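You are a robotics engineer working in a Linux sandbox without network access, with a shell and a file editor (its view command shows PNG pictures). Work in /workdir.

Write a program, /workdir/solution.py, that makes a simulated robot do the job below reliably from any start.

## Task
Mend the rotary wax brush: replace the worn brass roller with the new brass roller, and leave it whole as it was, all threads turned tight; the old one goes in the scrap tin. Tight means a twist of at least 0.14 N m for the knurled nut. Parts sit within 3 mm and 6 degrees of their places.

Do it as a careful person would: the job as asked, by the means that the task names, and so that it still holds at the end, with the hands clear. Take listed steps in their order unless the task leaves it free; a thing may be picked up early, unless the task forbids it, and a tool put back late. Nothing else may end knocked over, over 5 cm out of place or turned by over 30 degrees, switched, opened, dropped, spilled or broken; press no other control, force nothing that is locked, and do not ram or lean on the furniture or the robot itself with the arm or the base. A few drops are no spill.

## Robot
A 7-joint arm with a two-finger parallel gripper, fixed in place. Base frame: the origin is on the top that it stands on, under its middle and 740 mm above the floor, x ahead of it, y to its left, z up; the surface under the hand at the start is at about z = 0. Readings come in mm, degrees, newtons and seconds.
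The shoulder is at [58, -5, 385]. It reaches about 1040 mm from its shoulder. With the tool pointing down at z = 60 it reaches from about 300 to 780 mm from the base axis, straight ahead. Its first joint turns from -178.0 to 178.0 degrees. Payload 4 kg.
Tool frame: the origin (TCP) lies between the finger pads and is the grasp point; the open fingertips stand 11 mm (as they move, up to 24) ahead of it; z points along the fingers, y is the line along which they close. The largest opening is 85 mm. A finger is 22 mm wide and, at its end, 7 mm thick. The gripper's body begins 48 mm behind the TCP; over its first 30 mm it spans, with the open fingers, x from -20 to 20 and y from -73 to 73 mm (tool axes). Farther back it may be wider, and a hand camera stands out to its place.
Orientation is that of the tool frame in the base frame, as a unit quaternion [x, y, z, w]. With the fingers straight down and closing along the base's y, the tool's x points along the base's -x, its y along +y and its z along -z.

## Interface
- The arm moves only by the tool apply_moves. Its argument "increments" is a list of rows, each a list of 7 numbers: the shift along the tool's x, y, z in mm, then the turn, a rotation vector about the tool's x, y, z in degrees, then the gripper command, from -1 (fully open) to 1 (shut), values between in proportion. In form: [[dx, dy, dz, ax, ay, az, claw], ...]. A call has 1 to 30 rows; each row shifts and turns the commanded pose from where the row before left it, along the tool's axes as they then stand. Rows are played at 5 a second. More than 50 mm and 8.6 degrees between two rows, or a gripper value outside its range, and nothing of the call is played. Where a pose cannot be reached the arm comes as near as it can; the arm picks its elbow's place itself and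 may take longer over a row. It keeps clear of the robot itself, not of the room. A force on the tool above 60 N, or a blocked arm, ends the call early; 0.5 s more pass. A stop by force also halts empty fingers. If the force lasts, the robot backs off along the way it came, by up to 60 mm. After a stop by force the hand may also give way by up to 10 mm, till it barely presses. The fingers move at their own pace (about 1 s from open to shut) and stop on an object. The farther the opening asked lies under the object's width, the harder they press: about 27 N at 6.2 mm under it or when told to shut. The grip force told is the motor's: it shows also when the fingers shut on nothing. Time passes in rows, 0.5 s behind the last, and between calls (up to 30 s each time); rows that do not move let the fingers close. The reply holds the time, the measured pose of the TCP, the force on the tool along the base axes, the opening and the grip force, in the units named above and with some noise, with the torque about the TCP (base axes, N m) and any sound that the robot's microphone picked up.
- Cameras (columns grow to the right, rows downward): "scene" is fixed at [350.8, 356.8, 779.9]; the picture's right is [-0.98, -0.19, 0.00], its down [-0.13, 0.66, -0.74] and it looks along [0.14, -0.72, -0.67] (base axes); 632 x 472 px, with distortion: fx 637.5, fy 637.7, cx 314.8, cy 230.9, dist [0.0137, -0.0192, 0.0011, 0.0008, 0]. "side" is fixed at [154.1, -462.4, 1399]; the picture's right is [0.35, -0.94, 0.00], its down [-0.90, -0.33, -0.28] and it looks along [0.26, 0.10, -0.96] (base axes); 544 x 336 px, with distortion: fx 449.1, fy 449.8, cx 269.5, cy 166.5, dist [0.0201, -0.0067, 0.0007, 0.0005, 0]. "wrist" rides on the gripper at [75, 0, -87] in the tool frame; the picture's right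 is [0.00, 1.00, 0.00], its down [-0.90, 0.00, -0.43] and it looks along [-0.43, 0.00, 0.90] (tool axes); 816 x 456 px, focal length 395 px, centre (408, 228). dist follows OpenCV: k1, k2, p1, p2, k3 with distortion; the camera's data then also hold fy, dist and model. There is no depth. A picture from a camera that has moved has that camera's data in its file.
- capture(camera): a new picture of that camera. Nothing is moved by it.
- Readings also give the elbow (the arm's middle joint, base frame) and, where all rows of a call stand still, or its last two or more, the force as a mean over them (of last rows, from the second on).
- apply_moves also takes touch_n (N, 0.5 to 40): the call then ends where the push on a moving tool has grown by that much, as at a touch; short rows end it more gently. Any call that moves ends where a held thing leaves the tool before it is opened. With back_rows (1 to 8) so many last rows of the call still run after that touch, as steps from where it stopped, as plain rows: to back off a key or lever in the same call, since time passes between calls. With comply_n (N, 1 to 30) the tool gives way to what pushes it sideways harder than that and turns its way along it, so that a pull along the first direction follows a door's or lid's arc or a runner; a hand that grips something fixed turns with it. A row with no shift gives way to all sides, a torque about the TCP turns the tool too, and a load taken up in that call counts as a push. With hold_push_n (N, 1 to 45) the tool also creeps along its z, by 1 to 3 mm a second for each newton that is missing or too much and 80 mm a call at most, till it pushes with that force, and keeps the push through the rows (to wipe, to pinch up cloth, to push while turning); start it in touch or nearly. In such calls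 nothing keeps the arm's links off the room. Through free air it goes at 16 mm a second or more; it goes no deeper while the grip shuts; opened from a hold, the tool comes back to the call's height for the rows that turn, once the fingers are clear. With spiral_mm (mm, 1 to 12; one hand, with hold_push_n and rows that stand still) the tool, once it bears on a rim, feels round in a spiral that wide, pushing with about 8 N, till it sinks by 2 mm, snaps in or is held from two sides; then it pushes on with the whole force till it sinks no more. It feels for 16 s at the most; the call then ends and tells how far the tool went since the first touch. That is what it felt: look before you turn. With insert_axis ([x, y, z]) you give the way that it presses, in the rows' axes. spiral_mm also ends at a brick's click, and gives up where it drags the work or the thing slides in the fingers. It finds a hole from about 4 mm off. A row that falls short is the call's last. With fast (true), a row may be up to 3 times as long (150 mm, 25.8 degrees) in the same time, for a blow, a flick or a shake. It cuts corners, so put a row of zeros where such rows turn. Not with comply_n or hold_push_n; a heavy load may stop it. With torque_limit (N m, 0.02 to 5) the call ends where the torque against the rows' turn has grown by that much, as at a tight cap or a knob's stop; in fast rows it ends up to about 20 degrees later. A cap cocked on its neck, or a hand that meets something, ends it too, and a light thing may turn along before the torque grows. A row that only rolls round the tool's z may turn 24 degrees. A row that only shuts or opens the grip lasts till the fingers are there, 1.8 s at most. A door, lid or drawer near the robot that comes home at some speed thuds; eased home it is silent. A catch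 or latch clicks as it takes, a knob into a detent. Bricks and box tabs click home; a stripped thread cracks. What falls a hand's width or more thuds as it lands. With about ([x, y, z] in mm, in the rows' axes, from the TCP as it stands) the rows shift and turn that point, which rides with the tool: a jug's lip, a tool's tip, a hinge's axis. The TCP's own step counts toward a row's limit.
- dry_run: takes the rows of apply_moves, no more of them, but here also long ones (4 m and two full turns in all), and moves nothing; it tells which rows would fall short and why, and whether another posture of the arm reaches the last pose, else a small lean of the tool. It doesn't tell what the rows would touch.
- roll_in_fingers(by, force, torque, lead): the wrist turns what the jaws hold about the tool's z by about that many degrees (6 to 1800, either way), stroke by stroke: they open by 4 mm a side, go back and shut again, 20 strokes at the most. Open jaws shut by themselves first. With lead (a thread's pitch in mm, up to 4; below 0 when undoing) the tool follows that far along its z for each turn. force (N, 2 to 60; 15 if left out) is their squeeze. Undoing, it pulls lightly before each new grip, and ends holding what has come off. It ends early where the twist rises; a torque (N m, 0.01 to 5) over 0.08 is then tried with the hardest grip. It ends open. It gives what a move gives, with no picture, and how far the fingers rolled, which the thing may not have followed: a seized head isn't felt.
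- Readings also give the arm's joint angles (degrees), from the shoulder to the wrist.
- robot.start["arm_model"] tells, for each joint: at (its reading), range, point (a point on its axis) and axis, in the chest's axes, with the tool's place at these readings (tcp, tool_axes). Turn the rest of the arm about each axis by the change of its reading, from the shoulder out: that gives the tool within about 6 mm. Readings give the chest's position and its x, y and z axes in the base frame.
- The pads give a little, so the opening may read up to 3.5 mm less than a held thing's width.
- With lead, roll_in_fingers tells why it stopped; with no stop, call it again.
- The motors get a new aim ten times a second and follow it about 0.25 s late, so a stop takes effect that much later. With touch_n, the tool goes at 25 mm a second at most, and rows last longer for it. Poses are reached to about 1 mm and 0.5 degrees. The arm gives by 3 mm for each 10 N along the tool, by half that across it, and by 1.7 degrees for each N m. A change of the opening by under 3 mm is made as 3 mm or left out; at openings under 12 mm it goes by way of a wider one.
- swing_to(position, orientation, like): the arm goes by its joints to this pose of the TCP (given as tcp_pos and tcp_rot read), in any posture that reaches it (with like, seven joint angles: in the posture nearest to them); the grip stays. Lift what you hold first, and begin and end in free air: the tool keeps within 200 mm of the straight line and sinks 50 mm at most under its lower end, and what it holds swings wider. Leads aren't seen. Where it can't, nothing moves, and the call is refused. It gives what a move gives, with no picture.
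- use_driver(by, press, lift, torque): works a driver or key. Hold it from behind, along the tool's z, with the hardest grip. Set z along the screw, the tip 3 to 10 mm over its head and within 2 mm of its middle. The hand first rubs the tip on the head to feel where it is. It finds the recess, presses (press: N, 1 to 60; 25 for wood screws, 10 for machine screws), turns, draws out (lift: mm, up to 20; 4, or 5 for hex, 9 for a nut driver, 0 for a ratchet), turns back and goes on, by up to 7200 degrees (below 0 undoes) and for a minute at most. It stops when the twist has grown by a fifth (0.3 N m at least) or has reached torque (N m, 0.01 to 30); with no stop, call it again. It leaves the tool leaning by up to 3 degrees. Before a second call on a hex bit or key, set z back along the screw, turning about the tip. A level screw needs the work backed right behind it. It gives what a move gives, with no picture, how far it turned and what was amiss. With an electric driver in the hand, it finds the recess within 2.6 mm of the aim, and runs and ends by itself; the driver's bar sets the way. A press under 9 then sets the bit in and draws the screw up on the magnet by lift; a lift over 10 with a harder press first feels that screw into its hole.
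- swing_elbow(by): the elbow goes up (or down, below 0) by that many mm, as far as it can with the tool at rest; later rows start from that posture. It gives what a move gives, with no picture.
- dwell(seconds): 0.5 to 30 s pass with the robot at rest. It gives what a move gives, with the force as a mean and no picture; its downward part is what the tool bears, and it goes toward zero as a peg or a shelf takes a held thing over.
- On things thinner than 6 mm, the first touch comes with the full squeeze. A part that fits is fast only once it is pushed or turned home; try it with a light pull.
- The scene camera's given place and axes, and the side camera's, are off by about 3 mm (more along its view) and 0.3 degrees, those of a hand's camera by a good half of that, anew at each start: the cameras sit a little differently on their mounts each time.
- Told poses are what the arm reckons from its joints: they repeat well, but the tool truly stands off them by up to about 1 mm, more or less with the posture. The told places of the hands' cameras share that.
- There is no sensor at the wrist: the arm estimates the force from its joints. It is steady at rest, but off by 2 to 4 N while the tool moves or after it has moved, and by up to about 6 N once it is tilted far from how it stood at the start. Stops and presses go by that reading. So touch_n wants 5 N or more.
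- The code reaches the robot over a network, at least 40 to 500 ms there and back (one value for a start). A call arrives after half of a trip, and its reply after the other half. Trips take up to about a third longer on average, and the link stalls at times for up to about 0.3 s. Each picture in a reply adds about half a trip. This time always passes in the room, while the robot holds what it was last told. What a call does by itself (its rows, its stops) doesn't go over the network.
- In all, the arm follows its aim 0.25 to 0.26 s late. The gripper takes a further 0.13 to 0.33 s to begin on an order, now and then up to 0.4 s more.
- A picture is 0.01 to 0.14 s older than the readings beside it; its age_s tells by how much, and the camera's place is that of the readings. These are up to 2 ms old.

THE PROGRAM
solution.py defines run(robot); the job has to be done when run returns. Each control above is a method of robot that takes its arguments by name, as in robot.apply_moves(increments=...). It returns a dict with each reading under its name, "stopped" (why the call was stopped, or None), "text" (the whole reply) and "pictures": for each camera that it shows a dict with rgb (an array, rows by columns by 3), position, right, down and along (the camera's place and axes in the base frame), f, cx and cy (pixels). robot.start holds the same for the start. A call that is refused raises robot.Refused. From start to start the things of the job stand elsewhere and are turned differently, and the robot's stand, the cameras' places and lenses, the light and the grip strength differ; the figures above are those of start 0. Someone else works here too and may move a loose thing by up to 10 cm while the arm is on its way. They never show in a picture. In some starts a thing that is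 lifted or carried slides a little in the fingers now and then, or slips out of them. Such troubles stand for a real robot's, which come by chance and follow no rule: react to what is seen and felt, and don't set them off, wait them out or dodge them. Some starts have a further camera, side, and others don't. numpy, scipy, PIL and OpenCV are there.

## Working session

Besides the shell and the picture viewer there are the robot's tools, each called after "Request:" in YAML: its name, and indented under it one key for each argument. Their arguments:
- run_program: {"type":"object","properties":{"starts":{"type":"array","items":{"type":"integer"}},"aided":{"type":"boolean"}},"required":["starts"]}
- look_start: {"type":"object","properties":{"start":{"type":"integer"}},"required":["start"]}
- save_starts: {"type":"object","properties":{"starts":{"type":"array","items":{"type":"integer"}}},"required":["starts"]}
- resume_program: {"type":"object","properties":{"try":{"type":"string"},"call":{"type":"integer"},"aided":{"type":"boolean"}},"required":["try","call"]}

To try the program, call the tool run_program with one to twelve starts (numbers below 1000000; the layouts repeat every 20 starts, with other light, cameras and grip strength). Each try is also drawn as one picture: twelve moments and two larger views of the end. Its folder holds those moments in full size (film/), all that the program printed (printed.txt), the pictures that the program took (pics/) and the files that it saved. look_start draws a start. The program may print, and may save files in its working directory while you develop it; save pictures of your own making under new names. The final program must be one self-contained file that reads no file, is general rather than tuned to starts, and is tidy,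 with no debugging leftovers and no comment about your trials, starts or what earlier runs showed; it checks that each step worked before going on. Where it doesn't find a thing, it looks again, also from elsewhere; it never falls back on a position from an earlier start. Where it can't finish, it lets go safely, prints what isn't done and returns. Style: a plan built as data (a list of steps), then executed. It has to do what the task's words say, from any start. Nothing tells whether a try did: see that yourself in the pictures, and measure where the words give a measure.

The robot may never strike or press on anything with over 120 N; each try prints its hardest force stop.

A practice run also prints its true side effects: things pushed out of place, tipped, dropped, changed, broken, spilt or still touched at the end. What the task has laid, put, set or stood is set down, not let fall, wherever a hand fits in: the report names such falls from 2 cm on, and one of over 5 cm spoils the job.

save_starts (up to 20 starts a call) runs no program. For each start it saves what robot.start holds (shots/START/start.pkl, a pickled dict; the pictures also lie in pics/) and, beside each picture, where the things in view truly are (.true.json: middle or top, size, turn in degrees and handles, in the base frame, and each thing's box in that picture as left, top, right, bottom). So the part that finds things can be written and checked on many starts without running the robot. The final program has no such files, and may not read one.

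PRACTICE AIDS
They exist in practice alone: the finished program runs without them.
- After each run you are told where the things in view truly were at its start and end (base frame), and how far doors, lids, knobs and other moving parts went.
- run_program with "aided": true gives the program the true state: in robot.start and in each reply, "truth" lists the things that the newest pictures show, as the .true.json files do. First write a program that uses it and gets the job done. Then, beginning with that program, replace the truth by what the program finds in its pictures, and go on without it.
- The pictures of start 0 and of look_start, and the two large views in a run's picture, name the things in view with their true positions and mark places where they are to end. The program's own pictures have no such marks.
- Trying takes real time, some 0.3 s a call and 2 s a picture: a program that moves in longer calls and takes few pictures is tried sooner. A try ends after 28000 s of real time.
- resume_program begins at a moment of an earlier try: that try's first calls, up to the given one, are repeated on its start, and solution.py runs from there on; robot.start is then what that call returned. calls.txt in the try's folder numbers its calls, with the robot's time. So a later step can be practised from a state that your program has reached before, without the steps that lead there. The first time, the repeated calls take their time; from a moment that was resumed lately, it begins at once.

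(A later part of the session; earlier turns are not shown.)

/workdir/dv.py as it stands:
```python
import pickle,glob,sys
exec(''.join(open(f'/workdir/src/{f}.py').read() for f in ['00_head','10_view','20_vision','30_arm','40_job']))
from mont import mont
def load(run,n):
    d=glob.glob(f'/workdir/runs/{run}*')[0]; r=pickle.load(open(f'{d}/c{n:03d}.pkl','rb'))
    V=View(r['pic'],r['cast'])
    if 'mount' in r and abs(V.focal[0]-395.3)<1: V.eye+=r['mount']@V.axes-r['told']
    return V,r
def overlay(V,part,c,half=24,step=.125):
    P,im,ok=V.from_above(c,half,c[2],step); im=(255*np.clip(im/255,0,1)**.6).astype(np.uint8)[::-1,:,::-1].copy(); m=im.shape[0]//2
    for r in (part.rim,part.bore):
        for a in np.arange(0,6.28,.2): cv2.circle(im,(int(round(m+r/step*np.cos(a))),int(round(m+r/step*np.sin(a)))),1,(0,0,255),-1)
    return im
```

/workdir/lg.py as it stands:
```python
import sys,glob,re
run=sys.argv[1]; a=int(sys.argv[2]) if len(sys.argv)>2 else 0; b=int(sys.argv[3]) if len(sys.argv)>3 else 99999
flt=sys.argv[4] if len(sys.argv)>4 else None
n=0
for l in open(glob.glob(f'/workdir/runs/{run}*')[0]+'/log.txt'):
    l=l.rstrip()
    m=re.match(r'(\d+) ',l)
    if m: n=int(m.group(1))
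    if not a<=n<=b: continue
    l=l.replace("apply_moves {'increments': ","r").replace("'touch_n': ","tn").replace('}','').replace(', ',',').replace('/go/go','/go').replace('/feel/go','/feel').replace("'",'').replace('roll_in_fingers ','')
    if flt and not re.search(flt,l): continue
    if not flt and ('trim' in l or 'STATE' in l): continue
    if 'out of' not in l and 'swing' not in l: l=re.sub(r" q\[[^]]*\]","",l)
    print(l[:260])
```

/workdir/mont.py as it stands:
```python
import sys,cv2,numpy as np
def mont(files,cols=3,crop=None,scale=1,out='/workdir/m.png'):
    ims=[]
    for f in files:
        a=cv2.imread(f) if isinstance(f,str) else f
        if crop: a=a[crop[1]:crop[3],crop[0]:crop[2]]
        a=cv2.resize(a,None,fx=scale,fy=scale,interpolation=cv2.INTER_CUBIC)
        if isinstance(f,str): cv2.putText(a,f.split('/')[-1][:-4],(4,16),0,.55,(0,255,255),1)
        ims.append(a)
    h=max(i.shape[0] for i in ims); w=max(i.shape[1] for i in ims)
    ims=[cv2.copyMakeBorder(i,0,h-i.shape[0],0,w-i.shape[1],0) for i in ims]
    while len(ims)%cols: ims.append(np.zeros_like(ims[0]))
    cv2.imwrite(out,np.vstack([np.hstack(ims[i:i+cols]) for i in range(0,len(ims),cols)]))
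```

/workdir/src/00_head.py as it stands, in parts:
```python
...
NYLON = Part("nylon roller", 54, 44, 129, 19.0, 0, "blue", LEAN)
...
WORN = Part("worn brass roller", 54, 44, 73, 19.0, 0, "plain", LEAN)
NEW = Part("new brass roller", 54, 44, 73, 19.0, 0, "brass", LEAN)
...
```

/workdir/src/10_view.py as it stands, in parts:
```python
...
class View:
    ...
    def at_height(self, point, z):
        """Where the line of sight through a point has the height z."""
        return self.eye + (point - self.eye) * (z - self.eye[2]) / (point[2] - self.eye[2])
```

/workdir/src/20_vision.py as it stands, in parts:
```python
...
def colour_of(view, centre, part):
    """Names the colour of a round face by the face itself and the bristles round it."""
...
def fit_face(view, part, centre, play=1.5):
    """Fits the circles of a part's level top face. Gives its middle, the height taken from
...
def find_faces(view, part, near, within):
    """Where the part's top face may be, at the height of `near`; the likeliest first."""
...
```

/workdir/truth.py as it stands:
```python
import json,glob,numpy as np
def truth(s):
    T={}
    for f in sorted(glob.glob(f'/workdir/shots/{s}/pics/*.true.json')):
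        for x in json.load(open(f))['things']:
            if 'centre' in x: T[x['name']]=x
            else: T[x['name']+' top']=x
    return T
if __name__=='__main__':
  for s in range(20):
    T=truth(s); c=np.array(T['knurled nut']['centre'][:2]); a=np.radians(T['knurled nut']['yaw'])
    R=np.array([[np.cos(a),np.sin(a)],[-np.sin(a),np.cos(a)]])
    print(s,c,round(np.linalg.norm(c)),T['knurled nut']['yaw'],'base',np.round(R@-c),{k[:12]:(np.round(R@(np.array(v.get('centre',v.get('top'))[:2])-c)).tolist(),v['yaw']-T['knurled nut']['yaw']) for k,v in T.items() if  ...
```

Request:
run_program:
  starts: [0,1,2,3]
  aided: true

```text
start 0: the program ran to its end; ended at 649 s after 248 calls; force stops 0; side effects: none; picture: runs/012_start0/film.png
truly, at the start (base frame, mm): new brass roller middle [312.0, -143.0, 27.0], turned -77.0 degrees; brush spacer middle [375.0, -290.0, 123.0], turned 135.0 degrees; nylon roller middle [375.0, -290.0, 151.0], turned 135.0 degrees; clamp collar middle [375.0, -290.0, 178.0], turned 135.0 degrees; knurled nut middle [375.0, -290.0, 191.0], turned 135.0 degrees; worn brass roller middle [375.0, -290.0, 95.0], turned 135.0 degrees; scrap tin top [516.0, -417.0, 9.0], turned 135.0 degrees; brush handle middle [375.0, -290.0, 102.0], turned 135.0 degrees; brush work board middle [375.0, -290.0, 27.0], turned 135.0 degrees; scrap tin middle [516.0, -417.0, 23.0], turned 135.0 degrees
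truly, at the end (base frame, mm): new brass roller middle [375.0, -290.0, 95.0], turned -41.0 degrees; brush spacer middle [375.0, -290.0, 123.0], turned 138.0 degrees; nylon roller middle [192.0, -202.0, 27.0], turned 117.0 degrees; clamp collar middle [490.0, -277.0, 10.0], turned -14.0 degrees; knurled nut middle [382.0, -421.0, 13.0], turned 20.0 degrees; worn brass roller middle [515.0, -405.0, 31.0], turned -5.0 degrees; scrap tin top [516.0, -417.0, 9.0], turned 135.0 degrees; brush handle middle [375.0, -290.0, 102.0], turned 135.0 degrees; brush work board middle [375.0, -290.0, 27.0], turned 135.0 degrees; wax brush leaflet middle [220.0, -583.0, 133.0], turned 122.0 degrees
   call 75 While trying to take the nylon roller off: the nylon roller is not seen where it was set down.
   call 133 While trying to put the worn roller in the tin: the worn brass roller is not seen where it was set down.
   call 190 While trying to fit the nylon roller: the nylon roller is not where it was.
   call 201 While trying to fit the nylon roller: the nylon roller is not where it was.
   call 212 While trying to fit the nylon roller: the nylon roller is not where it was.
   call 223 While trying to fit the nylon roller: the nylon roller is not where it was.
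   call 234 While trying to fit the nylon roller: the nylon roller is not where it was.
   call 245 While trying to fit the nylon roller: the nylon roller is not where it was.
Not done: fit the nylon roller; fit the collar; screw the nut on tight; take the hand away.
real 641

start 1: the program ran to its end; ended at 1010 s after 482 calls; force stops 0; side effects: none; picture: runs/012_start1/film.png
truly, at the start (base frame, mm): new brass roller middle [177.0, -220.0, 27.0], turned 126.0 degrees; brush spacer middle [160.0, -470.0, 123.0], turned 90.0 degrees; nylon roller middle [160.0, -470.0, 151.0], turned 90.0 degrees; clamp collar middle [160.0, -470.0, 178.0], turned 90.0 degrees; knurled nut middle [160.0, -470.0, 191.0], turned 90.0 degrees; worn brass roller middle [160.0, -470.0, 95.0], turned 90.0 degrees; scrap tin top [170.0, -660.0, 9.0], turned 90.0 degrees
truly, at the end (base frame, mm): new brass roller middle [205.0, -229.0, 27.0], turned 128.0 degrees; brush spacer middle [250.0, -373.0, 11.0], turned -79.0 degrees; nylon roller middle [93.0, -302.0, 27.0], turned 101.0 degrees; clamp collar middle [250.0, -542.0, 10.0], turned -49.0 degrees; knurled nut middle [75.0, -567.0, 13.0], turned -38.0 degrees; worn brass roller middle [173.0, -656.0, 31.0], turned -149.0 degrees; scrap tin top [170.0, -660.0, 9.0], turned 90.0 degrees; brush handle middle [160.0, -470.0, 102.0], turned 91.0 degrees; brush work board middle [160.0, -470.0, 27.0], turned 90.0 degrees; wax brush leaflet middle [-134.0, -400.0, 133.0], turned 103.0 degrees
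   call 76 While trying to take the nylon roller off: the nylon roller is not seen where it was set down.
   call 194 While trying to fit the new roller: the new brass roller does not sit level in the fingers.
   call 251 While trying to fit the new roller: the new brass roller does not sit level in the fingers.
   call 308 While trying to fit the new roller: the new brass roller does not sit level in the fingers.
   call 365 While trying to fit the new roller: the new brass roller does not sit level in the fingers.
   call 422 While trying to fit the new roller: the new brass roller does not sit level in the fingers.
   call 479 While trying to fit the new roller: the new brass roller does not sit level in the fingers.
Not done: fit the new roller; fit the spacer; fit the nylon roller; fit the collar; screw the nut on tight; take the hand away.
real 971

start 2: the program ran to its end; ended at 574 s after 196 calls; force stops 0; side effects: none; picture: runs/012_start2/film.png
truly, at the start (base frame, mm): new brass roller middle [234.0, -160.0, 27.0], turned 169.0 degrees; brush spacer middle [375.0, -290.0, 123.0], turned 135.0 degrees; nylon roller middle [375.0, -290.0, 151.0], turned 135.0 degrees; clamp collar middle [375.0, -290.0, 178.0], turned 135.0 degrees; knurled nut middle [375.0, -290.0, 191.0], turned 135.0 degrees; worn brass roller middle [375.0, -290.0, 95.0], turned 135.0 degrees; scrap tin top [516.0, -417.0, 9.0], turned 135.0 degrees
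truly, at the end (base frame, mm): new brass roller middle [234.0, -160.0, 27.0], turned 169.0 degrees; brush spacer middle [421.0, -209.0, 11.0], turned 136.0 degrees; nylon roller middle [210.0, -251.0, 27.0], turned 126.0 degrees; clamp collar middle [489.0, -277.0, 10.0], turned -14.0 degrees; knurled nut middle [383.0, -419.0, 13.0], turned 22.0 degrees; worn brass roller middle [520.0, -408.0, 31.0], turned -2.0 degrees; scrap tin top [516.0, -417.0, 9.0], turned 135.0 degrees; brush handle middle [375.0, -290.0, 102.0], turned 135.0 degrees; brush work board middle [375.0, -290.0, 27.0], turned 135.0 degrees; scrap tin middle [516.0, -417.0, 23.0], turned 135.0 degrees; wax brush leaflet middle [228.0, -521.0, 133.0], turned 129.0 degrees
   call 77 While trying to take the nylon roller off: the nylon roller is not seen where it was set down.
   call 129 While trying to put the worn roller in the tin: the worn brass roller is not seen where it was set down.
   call 139 While trying to put the worn roller in the tin: the worn brass roller is not where it was.
   call 154 While trying to put the worn roller in the tin: the worn brass roller is not in the fingers.
   call 170 While trying to put the worn roller in the tin: the worn brass roller is not in the fingers.
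   call 182 While trying to put the worn roller in the tin: the worn brass roller is not where it was.
   call 193 While trying to put the worn roller in the tin: the worn brass roller is not where it was.
Not done: put the worn roller in the tin; fit the new roller; fit the spacer; fit the nylon roller; fit the collar; screw the nut on tight; take the hand away.
real 551

start 3: the program ran to its end; ended at 739 s after 250 calls; force stops 0; side effects: none; picture: runs/012_start3/film.png
truly, at the start (base frame, mm): new brass roller middle [431.0, -180.0, 27.0], turned 24.0 degrees; brush spacer middle [410.0, -325.0, 123.0], turned 135.0 degrees; nylon roller middle [410.0, -325.0, 151.0], turned 135.0 degrees; clamp collar middle [410.0, -325.0, 178.0], turned 135.0 degrees; knurled nut middle [410.0, -325.0, 191.0], turned 135.0 degrees; worn brass roller middle [410.0, -325.0, 95.0], turned 135.0 degrees; scrap tin top [552.0, -452.0, 9.0], turned 135.0 degrees; brush handle middle [410.0, -325.0, 102.0], turned 135.0 degrees
truly, at the end (base frame, mm): new brass roller middle [410.0, -325.0, 95.0], turned 18.0 degrees; brush spacer middle [411.0, -325.0, 123.0], turned 118.0 degrees; nylon roller middle [410.0, -325.0, 151.0], turned -42.0 degrees; clamp collar middle [410.0, -325.0, 178.0], turned 157.0 degrees; knurled nut middle [410.0, -325.0, 191.0], turned -43.0 degrees; worn brass roller middle [561.0, -450.0, 31.0], turned -78.0 degrees; scrap tin top [552.0, -452.0, 9.0], turned 135.0 degrees; brush handle middle [410.0, -325.0, 102.0], turned 137.0 degrees; brush work board middle [410.0, -325.0, 27.0], turned 135.0 degrees; scrap tin middle [552.0, -452.0, 23.0], turned 135.0 degrees; wax brush leaflet middle [234.0,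 -590.0, 133.0], turned 128.0 degrees
   call 126 While trying to fit the new roller: the arm stopped on its way: out of reach.
The brush is mended, its nut is tight and the worn roller is in the tin.
real 852
```

```bash
cd /workdir; ls runs; python3 lg.py 012_start0 68 80; echo; python3 lg.py 012_start0 186 192; echo; python3 lg.py 012_start1 132 165 'CAP|#'; echo; python3 lg.py 012_start2 124 156 'CAP|#|fingers'; echo; python3 lg.py 012_start3 120 128
```

```text
002_start6
003_start6
004_start6
005_start6
006_start6
007_start6
008_start6
009_start6
010_start6
011_start6
012_start0
012_start1
012_start2
012_start3
68 park/see_held CAP nylon(375,-290,275,137,0)
   # find_face nylon near [374.5,-289.7,296.3] -> None
   # find_face new near [312.0,-143.3,49.0] -> None
   # find_face knurled near [381.3,-419.6,20.0] -> [1.93,-0.55,-3.33]
   # find_face clamp near [490.1,-277.0,15.0] -> None
   # free_spot [191.36,-201.14,5.0] -140.0
69 t312.2 park/travel/go r6 p[190.4,-201.0,292.4] F[2.7,-0.6,-2.5] o53.5/26.8
70 t314.1 park/travel/go r5 p[190.7,-201.7,95.7] F[1.3,0.7,-1.2] o53.5/26.5
71 t316.7 park/set_down/feel r9,tn7.0 p[191.1,-201.2,52.1] F[0.4,-0.5,-0.4] o53.5/26.6
72 t318.9 park/set_down/feel r9,tn6.0 p[191.0,-201.5,46.2] F[0.6,-0.2,0.8] o53.5/26.6 [stopped in row 7: TOUCH]
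73 t320.2 park/set_down/let_go/fingers r1 p[191.0,-201.5,46.2] F[0.5,0.0,0.5] o70.3/0.1
74 t321.5 park/set_down/go r3 p[191.1,-201.0,100.6] F[0.5,-0.7,-2.3] o70.3/0.1
75 park/set_down CAP nylon(192,-202,27,117,0)
   # find_face nylon near [191.4,-201.1,49.0] -> None
   # RAISED Trouble the nylon roller is not seen where it was set down
76 t328.5 recover/go r30,tn25.0 p[192.2,-200.0,247.6] F[0.0,1.1,-4.2] o70.3/0.0
77 t329.8 recover/go r3,tn25.0 p[192.4,-199.7,261.9] F[-0.1,0.1,-5.1] o70.3/0.0
== take the nylon roller off (call 77)
78 t331.1 locate/fingers r1 p[192.5,-199.7,262.0] F[-0.2,-0.2,-5.2] o85.2/0.0
79 t332.2 locate/overviews/go r2 p[192.3,-199.8,322.1] F[3.8,0.1,-4.7] o85.2/0.1
80 t335.5 locate/overviews/swing swing_to {position: [275.71,-289.8,400.0] p[276.0,-289.5,399.8] F[0.5,0.3,-1.8] o85.2/0.0 q[-36,8,5,101,15,73,-98]

186 fit CAP spacer(375,-290,123,138,0)
   # seen_on_shaft spacer [0.54,-0.79,129.0]
== fit the nylon roller (call 186)
187 t528.3 fit/pick_up/fingers r1 p[380.8,-284.2,225.3] F[2.5,0.9,-2.9] o70.1/0.0
   # best_heading -140.0 34.41
   # best_heading -160.0 29.88
   # best_heading -170.0 -288.6
188 t530.9 fit/pick_up/travel/go r6 p[192.6,-202.6,226.2] F[4.2,0.5,-3.1] o70.1/0.0
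189 t532.4 fit/pick_up/travel/go r4 p[192.5,-202.0,100.8] F[0.5,0.5,-1.1] o70.1/0.1
190 fit/pick_up CAP
   # find_face nylon near [192.0,-201.5,49.0] -> None
   # RAISED Trouble the nylon roller is not where it was
191 t539.5 recover/go r30,tn25.0 p[193.0,-202.7,250.4] F[1.1,1.5,-3.4] o70.1/0.2
192 t541.6 recover/go r3,tn25.0 p[191.9,-202.3,264.8] F[1.2,-0.8,-1.1] o70.1/0.0
== fit the nylon roller (call 192)

134 scrap/set_down CAP worn(173,-656,31,-149,0)
   # find_face worn near [170.0,-660.0,53.0] -> [2.16,4.59,-3.87]
135 scrap/find_tin_again CAP
   # find_tin None
139 scrap/find_tin_again/<genexpr>/overviews CAP
   # find_tin [170.0,-660.0,40.0] 90.0
   # STATE axis [160.58,-470.46] mount [-0.01,2.24,1.05] {new br: [177.0,-224.0,5.0],knurle: [78.0,-565.0,5.0],clamp : [250.0,-541.0,5.0],nylon : [93.0,-303.0,5.0],spacer: [251.0,-373.0,5.0],worn b: [173.0,-657.0,9.0]
   # best_heading 20.0 32.93
   # best_heading 40.0 31.2
   # best_heading 0.0 -288.0
143 fit/pick_up CAP
   # find_face new near [176.8,-223.8,49.0] -> [0.04,3.4,-5.03]
146 fit/pick_up/reach_round CAP
   # reach_round size_error -5.09
   # find_face new near [176.9,-220.5,49.0] -> None
149 fit/see_held CAP new(177,-220,42,126,0)
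   # find_face new near [177.6,-219.8,64.3] -> None
151 fit/park/see_held CAP new(178,-219,274,126,0)
   # find_face new near [178.3,-219.7,296.5] -> None
   # find_face knurled near [77.5,-565.3,20.0] -> None
   # find_face clamp near [250.4,-541.5,15.0] -> [-0.16,6.0,2.7]
   # find_face nylon near [93.3,-303.2,49.0] -> None
   # find_face spacer near [251.1,-373.3,17.0] -> [0.88,-0.05,-6.82]
   # find_face worn near [173.3,-656.6,53.0] -> None
   # free_spot [205.58,-230.46,5.0] 20.0
158 fit/park/set_down CAP new(205,-230,27,126,0)
   # find_face new near [205.6,-230.5,49.0] -> [-0.26,0.7,-5.42]
   # best_heading 20.0 35.6
   # best_heading 30.0 30.67
   # best_heading 20.0 -288.0
161 fit/pick_up CAP
   # find_face new near [205.3,-229.8,49.0] -> [-0.01,-0.12,-4.94]
164 fit/pick_up/reach_round CAP
   # reach_round size_error -5.08
   # find_face new near [205.3,-229.9,49.0] -> None

125 scrap/find_tin_again CAP worn(518,-408,91,-5,25)
   # find_tin [516.0,-418.0,40.0] 135.0
127 t398.0 scrap/set_down/let_go/fingers r1 p[520.0,-401.6,56.8] F[0.2,0.3,0.8] o70.4/0.1
129 scrap/set_down CAP worn(520,-408,31,-2,0)
   # find_face worn near [516.0,-416.0,53.0] -> None
   # RAISED Trouble the worn brass roller is not seen where it was set down
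   # STATE axis [375.16,-288.79] mount [1.3,-0.67,-0.31] {new br: [234.0,-160.0,5.0],knurle: [380.0,-417.0,5.0],clamp : [486.0,-277.0,5.0],nylon : [209.0,-251.0,5.0],spacer: [421.0,-207.0,5.0]
131 t407.0 scrap/locate/fingers r1 p[519.9,-400.2,243.3] F[0.5,-0.9,-0.6] o85.1/0.0
135 scrap/locate/overviews CAP
   # find_face worn near [516.0,-416.0,53.0] -> None
   # find_face worn near [375.2,-288.8,49.0] -> [116.23,8.55,-10.39]
   # find_face new near [233.6,-160.5,49.0] -> [3.36,-0.61,0.07]
   # find_face knurled near [380.4,-416.8,20.0] -> [4.41,-0.26,1.57]
   # find_face clamp near [485.7,-276.9,15.0] -> [4.42,-0.21,3.76]
   # find_face nylon near [209.0,-250.7,49.0] -> [-0.25,0.69,-6.08]
   # find_face spacer near [420.9,-206.8,17.0] -> [-0.57,1.47,-9.84]
   # find_face worn near [492.0,-281.9,49.0] -> [-0.73,1.7,-10.96]
136 t413.3 scrap/pick_up/fingers r1 p[482.8,-389.3,400.1] F[-0.1,-0.5,-1.1] o70.4/0.1
   # best_heading -120.0 34.57
   # best_heading 50.0 35.88
   # best_heading 60.0 35.65
139 scrap/pick_up CAP
   # find_face worn near [492.0,-281.9,49.0] -> None
   # RAISED Trouble the worn brass roller is not where it was
   # STATE axis [375.16,-288.79] mount [1.3,-0.67,-0.31] {new br: [237.0,-161.0,5.0],knurle: [384.0,-417.0,5.0],clamp : [490.0,-277.0,5.0],nylon : [213.0,-251.0,5.0],spacer: [422.0,-208.0,5.0]
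142 t430.5 scrap/locate/fingers r1 p[491.6,-281.8,263.7] F[1.1,-1.5,0.0] o85.1/0.0
146 scrap/locate/overviews CAP
   # find_face worn near [492.0,-281.9,49.0] -> [0.05,7.76,-9.97]
   # find_face new near [236.9,-161.1,49.0] -> [-3.3,2.47,-6.78]
   # find_face knurled near [384.4,-417.3,20.0] -> [0.76,2.09,0.62]
   # find_face clamp near [489.9,-276.5,15.0] -> [0.5,1.12,3.79]
   # find_face nylon near [212.9,-251.4,49.0] -> None
   # find_face spacer near [422.3,-208.3,17.0] -> [-2.45,2.02,-12.75]
   # find_face worn near [492.8,-273.6,49.0] -> [-0.76,-0.5,-9.92]
147 t443.8 scrap/pick_up/fingers r1 p[491.6,-282.2,399.9] F[0.6,1.0,0.9] o70.4/0.1
   # best_heading -140.0 36.12
   # best_heading 60.0 37.27
   # best_heading 40.0 38.2
150 scrap/pick_up CAP
   # find_face worn near [492.8,-273.6,49.0] -> [-2.01,-2.52,-11.45]
153 scrap/pick_up/reach_round CAP
   # reach_round size_error -7.32
   # find_face worn near [490.8,-275.9,49.0] -> None
154 t457.4 scrap/pick_up/shut_on/fingers r1 p[491.4,-274.5,45.4] F[0.0,-2.7,2.1] o45.3/0.1
   # RAISED Trouble the worn brass roller is not in the fingers
   # STATE axis [375.16,-288.79] mount [1.3,-0.67,-0.31] {new br: [238.0,-160.0,5.0],knurle: [385.0,-415.0,5.0],clamp : [490.0,-276.0,5.0],nylon : [213.0,-251.0,5.0],spacer: [423.0,-207.0,5.0]
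155 t458.8 recover/let_go/fingers r1 p[491.4,-274.6,45.4] F[-0.3,-2.5,2.4] o70.4/0.0

120 t385.8 scrap/set_down/go r3 p[565.1,-449.3,96.8] F[0.3,-2.5,-1.3] o70.5/0.0
121 scrap/set_down CAP worn(561,-450,31,-78,0)
   # find_face worn near [548.0,-452.0,53.0] -> [12.27,2.23,-0.34]
122 scrap/find_tin_again CAP
   # find_tin [552.0,-454.0,40.0] 135.0
== fit the new roller (call 122)
123 t387.2 fit/pick_up/fingers r1 p[565.3,-449.2,96.3] F[0.3,-2.4,-1.4] o70.5/0.0
   # best_heading -130.0 36.27
   # best_heading 60.0 42.46
   # best_heading 10.0 33.75
124 t388.8 fit/pick_up/travel/go r5 p[565.1,-448.5,259.0] F[2.3,-2.2,-2.3] o70.5/0.1
125 t393.8 fit/pick_up/travel/go r22 p[429.9,-179.9,259.0] F[1.2,-3.7,-1.8] o70.5/0.1
126 t395.4 fit/pick_up/travel/go r5 p[430.0,-180.7,95.5] F[3.5,-4.4,-2.4] o70.5/0.1
   # RAISED Trouble the arm stopped on its way: out of reach
127 t401.9 recover/go r30,tn25.0 p[428.7,-181.2,243.1] F[0.6,-1.1,-1.5] o70.5/0.0
128 t403.3 recover/go r4,tn25.0 p[428.6,-181.5,263.1] F[3.0,-2.9,-0.2] o70.5/0.0
== fit the new roller (call 128)
```

```bash
cd /workdir && sed -i "s/exec(''.join(open(f'\/workdir\/src\/{f}.py')/exec(''.join(open(f'\/workdir\/src\/{f}.py')/" dv.py && cat > t2.py <<'E'
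from dv import *
ims=[]
def tr(r,name): return [x for x in r['truth'] if x['name']==name and 'centre' in x][0]
for run,n,part in [('012_start0',68,NYLON),('012_start0',75,NYLON),('012_start0',190,NYLON),('012_start0',133,WORN),('012_start1',143,NEW),('012_start1',146,NEW),('012_start1',76,NYLON),('012_start1',134,WORN),('012_start2',77,NYLON),('012_start2',125,WORN),('012_start2',129,WORN),('012_start3',121,WORN)]:
    V,r=load(run,n); c=np.array(tr(r,part.name)['centre'])+[0,0,22]
    f,sh=fit_face(V,part,c)
    im=overlay(V,part,V.at_height(f,c[2]),30,.18); cv2.putText(im,f"{run[4:]} {n} dz{f[2]-c[2]:.1f} sh{sh:.2f} {colour_of(V,f,part)} {len(find_faces(V,part,c,20))}",(4,14),0,.45,(0,255,255),1); ims.append(im)
mont(ims,4)
E
python3 t2.py; python3 lg.py 012_start2 108 128
```

```text
108 scrap/lift_off CAP
   # seen_on_shaft worn brass roller [-0.74,0.42,117.0]
109 t360.2 scrap/lift_off/reach_round/go r1 p[374.1,-289.8,189.1] F[0.3,-0.6,2.3] o70.4/0.1
110 t364.0 scrap/lift_off/reach_round/feel r16,tn7.0 p[373.5,-289.6,111.8] F[0.2,0.1,2.7] o70.4/0.0
111 scrap/lift_off/reach_round CAP
   # reach_round size_error -4.16
114 t367.5 scrap/lift_off/shut_on/fingers r1 p[374.8,-288.5,113.1] F[-0.1,-1.1,2.1] o53.6/40.0
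115 t373.4 scrap/lift_off/pull_off/feel r27,tn25.0 p[373.7,-289.0,247.1] F[-0.1,-0.4,-0.9] o53.6/39.7
116 t374.4 scrap/go r2 p[373.8,-288.8,293.4] F[0.0,-2.4,-0.3] o53.6/39.2
117 scrap/see_held CAP worn(373,-290,275,135,0)
   # find_face worn near [373.4,-288.7,297.3] -> None
118 scrap/find_tin_again CAP
   # find_tin None
119 t375.7 scrap/find_tin_again/<genexpr>/overviews/go r1 p[373.9,-288.8,323.0] F[0.5,-1.5,-0.6] o53.6/39.7
120 t388.0 scrap/find_tin_again/<genexpr>/overviews/swing swing_to {position: [482.85,-388.91,400.0] p[482.8,-389.0,399.6] F[0.5,1.0,-0.1] o53.6/39.5 q[-52,39,-2,54,-13,89,95]
121 t388.8 scrap/find_tin_again/<genexpr>/overviews/swing/go r1 p[483.0,-389.0,400.6] F[0.6,1.1,-1.4] o53.6/40.1 q[-52,38,-2,54,-13,88,96]
122 scrap/find_tin_again/<genexpr>/overviews CAP worn(478,-395,384,-40,25)
   # find_tin [516.0,-416.0,40.0] 135.0
   # best_heading 80.0 35.97
123 t391.0 scrap/travel/go r5 p[519.1,-399.3,400.1] F[0.5,0.7,-0.7] o53.6/39.8
124 t393.1 scrap/travel/go r8 p[519.6,-400.6,107.9] F[0.3,-0.1,0.4] o53.6/40.5
125 scrap/find_tin_again CAP worn(518,-408,91,-5,25)
   # find_tin [516.0,-418.0,40.0] 135.0
126 t396.4 scrap/set_down/feel r11,tn7.0 p[519.9,-401.7,56.8] F[-0.8,1.0,5.6] o53.6/39.4
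127 t398.0 scrap/set_down/let_go/fingers r1 p[520.0,-401.6,56.8] F[0.2,0.3,0.8] o70.4/0.1
128 t399.2 scrap/set_down/go r3 p[519.8,-401.6,97.7] F[0.9,0.2,0.6] o70.4/0.0
```

View /workdir/m.png

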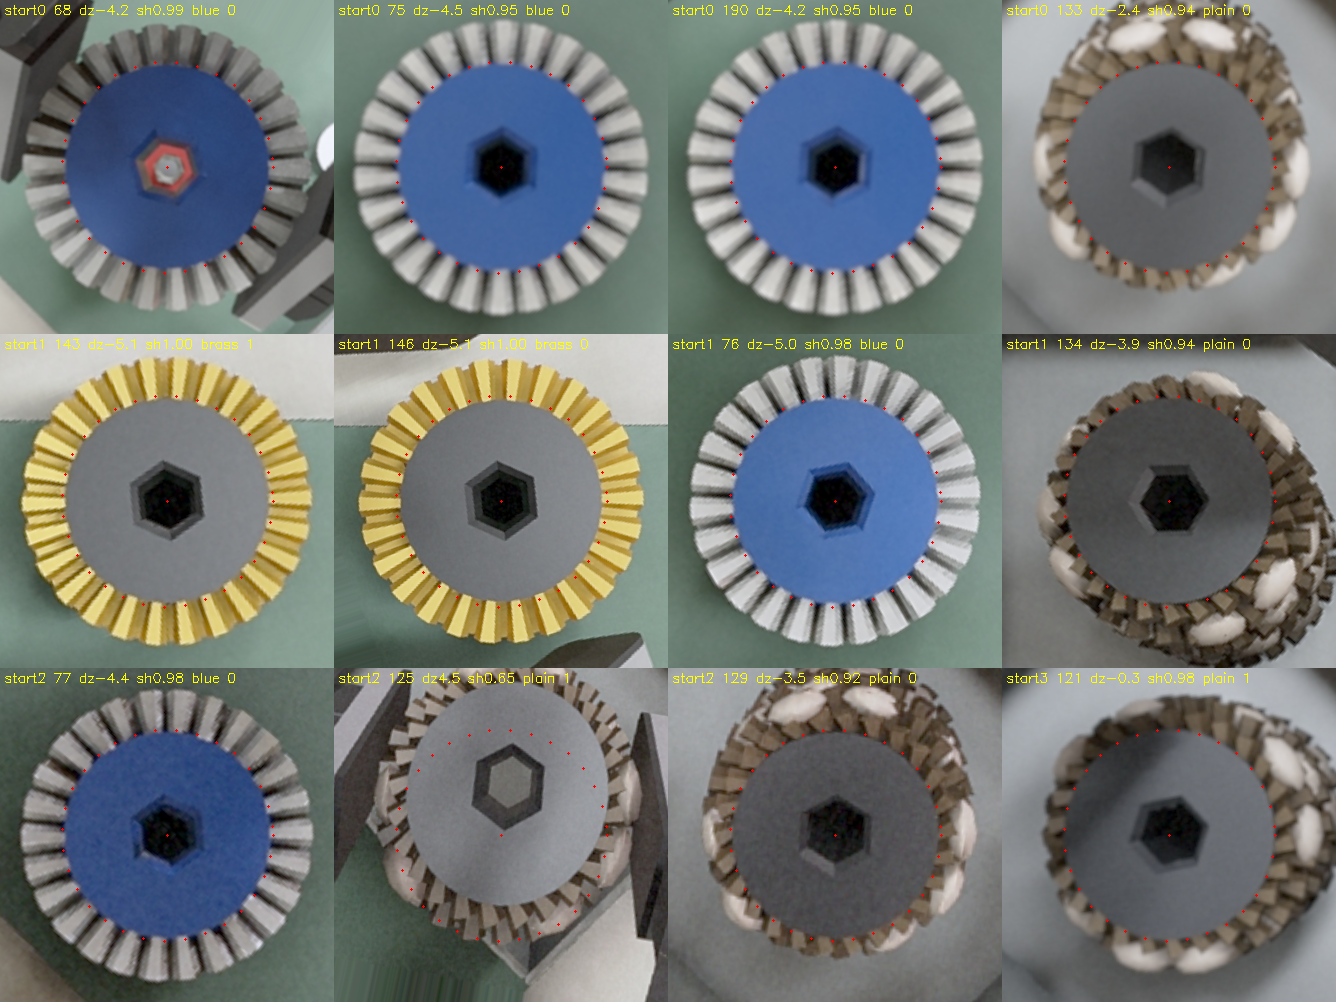

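```bash
cd /workdir && python3 - <<'E'
from truth import *
import collections
S=collections.defaultdict(collections.Counter)
for s in range(20):
    for k,v in truth(s).items():
        S[k][(tuple(v.get('size',[])), (v.get('centre') or v.get('top'))[2])]+=1
for k in S: print(k,dict(S[k]))
E
for s in 0 1 2 3; do echo start $s; python3 lg.py 012_start$s 0 130 'size_error|nut_height|seen_on|hexagon' | tr -d '\n' | sed 's/   #/;/g; s/reach_round //g; s/seen_on_shaft //g'; echo;  python3 lg.py 012_start$s 0 999 'STATE' | sed -n 3p | cut -c1-80; done; python3 lg.py 012_start3 128 999 'nut_height|roll|slide_down/feel|hexa|seen_on|=='
```

```text
new brass roller {((54.0, 54.0, 44.0), 27.0): 20}
brush spacer {((36.0, 36.0, 12.0), 123.0): 17}
nylon roller {((54.0, 54.0, 44.0), 151.0): 20}
clamp collar {((40.0, 40.0, 10.0), 178.0): 20}
knurled nut {((30.0, 30.0, 15.0), 191.0): 20}
worn brass roller {((54.0, 54.0, 44.0), 95.0): 20}
scrap tin top {((112.0, 102.0), 9.0): 20}
brush handle {((80.0, 80.0, 193.0), 102.0): 10}
brush work board {((540.0, 260.0, 53.0), 27.0): 4}
scrap tin {((120.0, 110.0, 35.0), 23.0): 2}
wax brush leaflet {((420.0, 193.0, 265.0), 133.0): 9}
start 0
15 unscrew/over_nut/nut_height CAP; nut_height 183.4121 unscrew/over_nut/nut_height CAP spacer(375,-290,123,136,0) nylon(375,-290,151,136,0) collar(375,-290,178,136,0) nut(375,-290,194,164,0) worn(375,-290,95,136,0) handle(375,-290,102,136,0); nut_height 186.8825 unscrew/over_nut/nut_height CAP nut(375,-290,196,163,0); nut_height 188.9; clamp collar [-0.13,-0.16,183.0]; size_error -2.2; nylon roller [0.24,-0.12,173.0]; hexagon_turn 16.58 0.37; size_error -3.53; spacer [0.62,-0.45,129.0]; size_error -5.03; worn brass roller [0.43,-0.13,117.0]; size_error -2.87
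   # STATE axis [374.85,-289.18] mount [-1.03,1.11,0.53] {new br: [313.0,-143.0,
start 1
15 unscrew/over_nut/nut_height CAP; nut_height 183.6920 unscrew/over_nut/nut_height CAP spacer(160,-470,123,91,0) nylon(160,-470,151,91,0) collar(160,-470,178,91,0) nut(160,-470,194,111,0) worn(160,-470,95,91,0) handle(160,-470,102,91,0); nut_height 185.6624 unscrew/over_nut/nut_height CAP nut(160,-470,196,110,0); nut_height 188.28; clamp collar [-0.64,0.23,183.0]; size_error -4.08; nylon roller [-0.09,-0.46,173.0]; hexagon_turn 31.14 0.53; size_error -4.7; spacer [-0.62,0.1,129.0]; size_error -5.61; worn brass roller [-0.12,-1.06,117.0]; size_error -4.33
   # STATE axis [160.58,-470.46] mount [-0.01,2.24,1.05] {new br: [179.0,-222.0,
start 2
15 unscrew/over_nut/nut_height CAP; nut_height 184.1621 unscrew/over_nut/nut_height CAP spacer(375,-290,123,136,0) nylon(375,-290,151,136,0) collar(375,-290,178,136,0) nut(375,-290,194,165,0) worn(375,-290,95,136,0) handle(375,-290,102,136,0); nut_height 185.8825 unscrew/over_nut/nut_height CAP nut(375,-290,196,165,0); nut_height 188.73; clamp collar [-0.19,-0.98,183.0]; size_error -3.04; nylon roller [-0.23,-0.26,173.0]; hexagon_turn 14.96 0.35; size_error -4.21; spacer [-0.21,0.28,129.0]; size_error -3.68; worn brass roller [-0.74,0.42,117.0]; size_error -4.16
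   # STATE axis [375.16,-288.79] mount [1.3,-0.67,-0.31] {new br: [235.0,-160.0,
start 3
15 unscrew/over_nut/nut_height CAP; nut_height 184.0619 unscrew/over_nut/nut_height CAP spacer(410,-325,123,136,0) nylon(410,-325,151,136,0) collar(410,-325,178,136,0) nut(410,-325,194,-25,0) worn(410,-325,95,136,0) handle(410,-325,102,136,0); nut_height 186.9223 unscrew/over_nut/nut_height CAP nut(410,-325,197,-25,0); nut_height 189.96; clamp collar [-0.9,-0.48,183.0]; size_error -0.37; nylon roller [-0.71,-0.83,173.0]; hexagon_turn 15.11 0.62; size_error -1.03; spacer [0.49,0.27,129.0]; size_error 0.42; worn brass roller [0.5,0.56,117.0]; size_error -0.17
   # STATE axis [410.66,-324.89] mount [-1.4,0.78,0.37] {new br: [431.0,-181.0,5
== fit the new roller (call 128)
   # hexagon_turn 24.18 0.58
   # hexagon_turn 13.64 0.39
148 t429.6 fit/slide_down/feel r30,tn9.0 p[409.3,-326.6,153.3] F[0.7,-1.5,0.7] o53.6/36.2
149 t432.4 fit/slide_down/feel r11,tn9.0 p[409.4,-326.4,120.7] F[1.2,-1.7,-1.1] o53.6/36.6
150 t434.5 fit/slide_down/feel r8,tn7.0 p[409.5,-326.4,114.5] F[0.6,-1.4,0.8] o53.6/36.1 [stopped in row 8: TOUCH]
   # seen_on_shaft new brass roller [0.56,0.32,117.0]
== fit the spacer (call 153)
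170 t462.5 fit/slide_down/feel r27,tn9.0 p[416.1,-320.6,153.9] F[0.1,-2.6,-0.2] o35.9/36.2
171 t464.6 fit/slide_down/feel r8,tn7.0 p[416.0,-320.6,145.0] F[0.3,-0.8,5.1] o35.9/36.0
   # seen_on_shaft spacer [0.96,0.84,129.0]
== fit the nylon roller (call 174)
   # hexagon_turn 26.58 0.59
   # hexagon_turn 13.88 0.52
192 t491.7 fit/slide_down/feel r23,tn9.0 p[411.4,-323.2,177.4] F[0.1,-3.9,0.3] o53.6/36.2
193 t494.1 fit/slide_down/feel r8,tn7.0 p[411.7,-323.8,170.9] F[1.1,-4.9,0.4] o53.6/36.3 [stopped in row 8: TOUCH]
   # seen_on_shaft nylon roller [0.87,0.67,173.0]
== fit the collar (call 196)
214 t519.7 fit/slide_down/feel r8,tn9.0 p[411.2,-317.9,207.0] F[0.9,-1.9,0.7] o40.0/36.4
215 t521.8 fit/slide_down/feel r8,tn7.0 p[411.7,-318.1,200.7] F[2.7,-0.8,1.6] o40.0/36.0 [stopped in row 8: TOUCH]
   # seen_on_shaft clamp collar [-0.06,0.56,183.0]
== screw the nut on tight (call 218)
236 t550.0 tighten/start_nut/slide_down/feel r2,tn9.0 p[410.7,-324.8,223.2] F[-1.2,-1.3,-1.3] o29.9/35.8
237 t552.2 tighten/start_nut/slide_down/feel r8,tn7.0 p[410.7,-325.5,217.9] F[0.4,-0.4,-0.5] o29.9/36.2 [stopped in row 8: TOUCH]
238 t603.6 tighten/start_nut/roll {by: 720,force: 20,torque: 0.19,lead: 1.25 p[410.4,-324.7,216.8] F[-0.3,-1.4,1.0] o44.5/0.1 [fingers rolled: 720.0,strokes: 5]
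240 tighten/over_nut/nut_height CAP new(410,-325,95,15,0) spacer(411,-325,123,115,0) nylon(410,-325,151,-45,0) collar(410,-325,178,155,0) nut(410,-325,196,-44,0) handle(410,-325,102,134,0)
   # nut_height 188.03
242 t665.8 tighten/roll {by: 1605.58,force: 20,torque: 0.3,lead: 1.25 p[410.6,-325.0,211.7] F[0.0,-3.0,-0.3] o44.5/0.0 [fingers rolled: 750.0,strokes: 5]
244 tighten/over_nut/nut_height CAP new(410,-325,95,16,0) nut(410,-325,193,-73,0)
   # nut_height 185.57
246 t735.0 tighten/roll {by: 895.99,force: 20,torque: 0.3,lead: 1.25 p[411.3,-325.3,210.3] F[0.1,-0.1,-0.9] o44.5/0.1 [fingers rolled: 682.0,strokes: 6,stopped: the twist at the wrist rose to the torque asked for,the twist at the wrist rose to the torque asked
248 tighten/over_nut/nut_height CAP new(410,-325,95,18,0) spacer(411,-325,123,118,0) nylon(410,-325,151,-42,0) collar(410,-325,178,157,0) nut(410,-325,191,-43,0) handle(410,-325,102,137,0)
   # nut_height 183.82
== take the hand away (call 249)
```

```bash
cd /workdir && for s in 0 1 2 3; do python3 lg.py 012_start$s 0 13 'find_face knurled' | sed 's/.*-> //' | tr '\n' ' '; echo; done; python3 lg.py 012_start3 104 121 'r[0-9]'; grep -h -o "the commanded pose.*" -r runs/00[2-5]*/printed.txt | sort | uniq -c | head -5; python3 - <<'E'
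import re,glob
for f in sorted(glob.glob('/workdir/runs/012*/log.txt')):
    L=open(f).read().split('\n'); out=[]
    for l in L:
        if 'set_down/go/go' in l:
            out.append(round(float(re.search(r'p\[[^,]*, [^,]*, ([^\]]*)\]',l).group(1))-100,1))
    print(f[-18:],out)
E
```

```text
[9.22,-1.08,-1.65] [0.16,-0.49,-0.92] [-0.25,-0.71,-1.96] [-1.68,0.64,-2.73] [-1.46,0.7,-4.69] 
[1.95,-2.05,6.16] [-1.67,0.33,-1.97] [-1.29,-0.86,-2.9] [-2.38,-1.0,-3.38] [1.89,1.84,-4.6] 
[8.14,0.04,2.75] [-0.4,-1.41,-1.26] [-1.38,-0.66,-2.52] [4.66,1.2,-2.95] [-4.42,3.65,-4.47] 
[-2.26,-1.06,5.59] [1.42,0.95,0.66] [-1.66,-1.75,-2.95] [-2.61,0.95,-0.7] [1.47,-2.4,-0.06] 
104 t352.4 scrap/lift_off/reach_round/feel r16,tn7.0 p[410.9,-324.8,112.0] F[0.4,-3.8,-1.7] o70.7/0.2
106 t354.5 scrap/lift_off/shut_on/fingers r1 p[411.0,-324.8,112.1] F[0.5,-3.7,-1.5] o53.6/35.9
107 t360.4 scrap/lift_off/pull_off/feel r27,tn25.0 p[411.3,-325.5,246.5] F[1.4,-1.2,-3.1] o53.6/36.5
108 t361.4 scrap/go r2 p[410.8,-324.8,292.5] F[1.6,-1.9,-1.4] o53.6/36.5
111 t362.7 scrap/find_tin_again/<genexpr>/overviews/go r1 p[411.2,-325.6,322.7] F[1.6,-3.3,-2.9] o53.6/36.4
113 t375.1 scrap/find_tin_again/<genexpr>/overviews/swing/go r1 p[478.9,-393.9,399.4] F[0.1,-1.3,-1.4] o53.6/35.7 q[-52,39,-1,53,-14,89,96]
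115 t377.4 scrap/travel/go r5 p[564.8,-448.9,399.5] F[0.8,-1.5,-0.3] o53.6/36.0
116 t379.7 scrap/travel/go r8 p[565.7,-449.3,104.9] F[0.6,-0.6,-1.9] o53.6/35.9
118 t383.0 scrap/set_down/feel r11,tn7.0 p[566.0,-449.8,55.3] F[-1.3,-1.2,4.2] o53.6/36.3
119 t384.6 scrap/set_down/let_go/fingers r1 p[565.9,-449.7,55.2] F[0.0,-2.1,0.0] o70.5/0.1
120 t385.8 scrap/set_down/go r3 p[565.1,-449.3,96.8] F[0.3,-2.5,-1.3] o70.5/0.0
      1 the commanded pose is now the measured one ['stops so far: 1, the hardest at 67 N', 'stopped in row 8: the force on the tool passed its limit at 67 N (the readings are from after the stop); the commanded pose is now the measured one']
      1 the commanded pose now lies on the row's line, as far along as the tool got ["stopped in row 9: the force on the tool changed by as much as was asked; the commanded pose now lies on the row's line, as far along as the tool got"]
      1 the commanded pose now lies on the row's line, as far along as the tool got ['stops so far: 1, the hardest at 67 N', "stopped in row 3: the force on the tool changed by as much as was asked; the commanded pose now lies on the row's line, as far along as the tool got"]
      1 the commanded pose now lies on the row's line, as far along as the tool got ['stops so far: 1, the hardest at 67 N', "stopped in row 9: the force on the tool changed by as much as was asked; the commanded pose now lies on the row's line, as far along as the tool got"]
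012_start0/log.txt [-0.5, 0.1, 0.6, 0.5, 0.2]
012_start1/log.txt [1.4, -0.4, 0.3, 0.2, -0.5, 0.3, 0.3, -0.1, 0.3, 0.0, -0.3, 0.0, 0.0, 0.1, 0.2, 0.6, -0.2, 0.7, 0.3, -0.2, -0.2, 0.0, 0.1]
012_start2/log.txt [1.2, 0.6, 0.5, -0.3, -2.3]
012_start3/log.txt [1.4, 0.6, -0.2, -0.2, -3.2]
```

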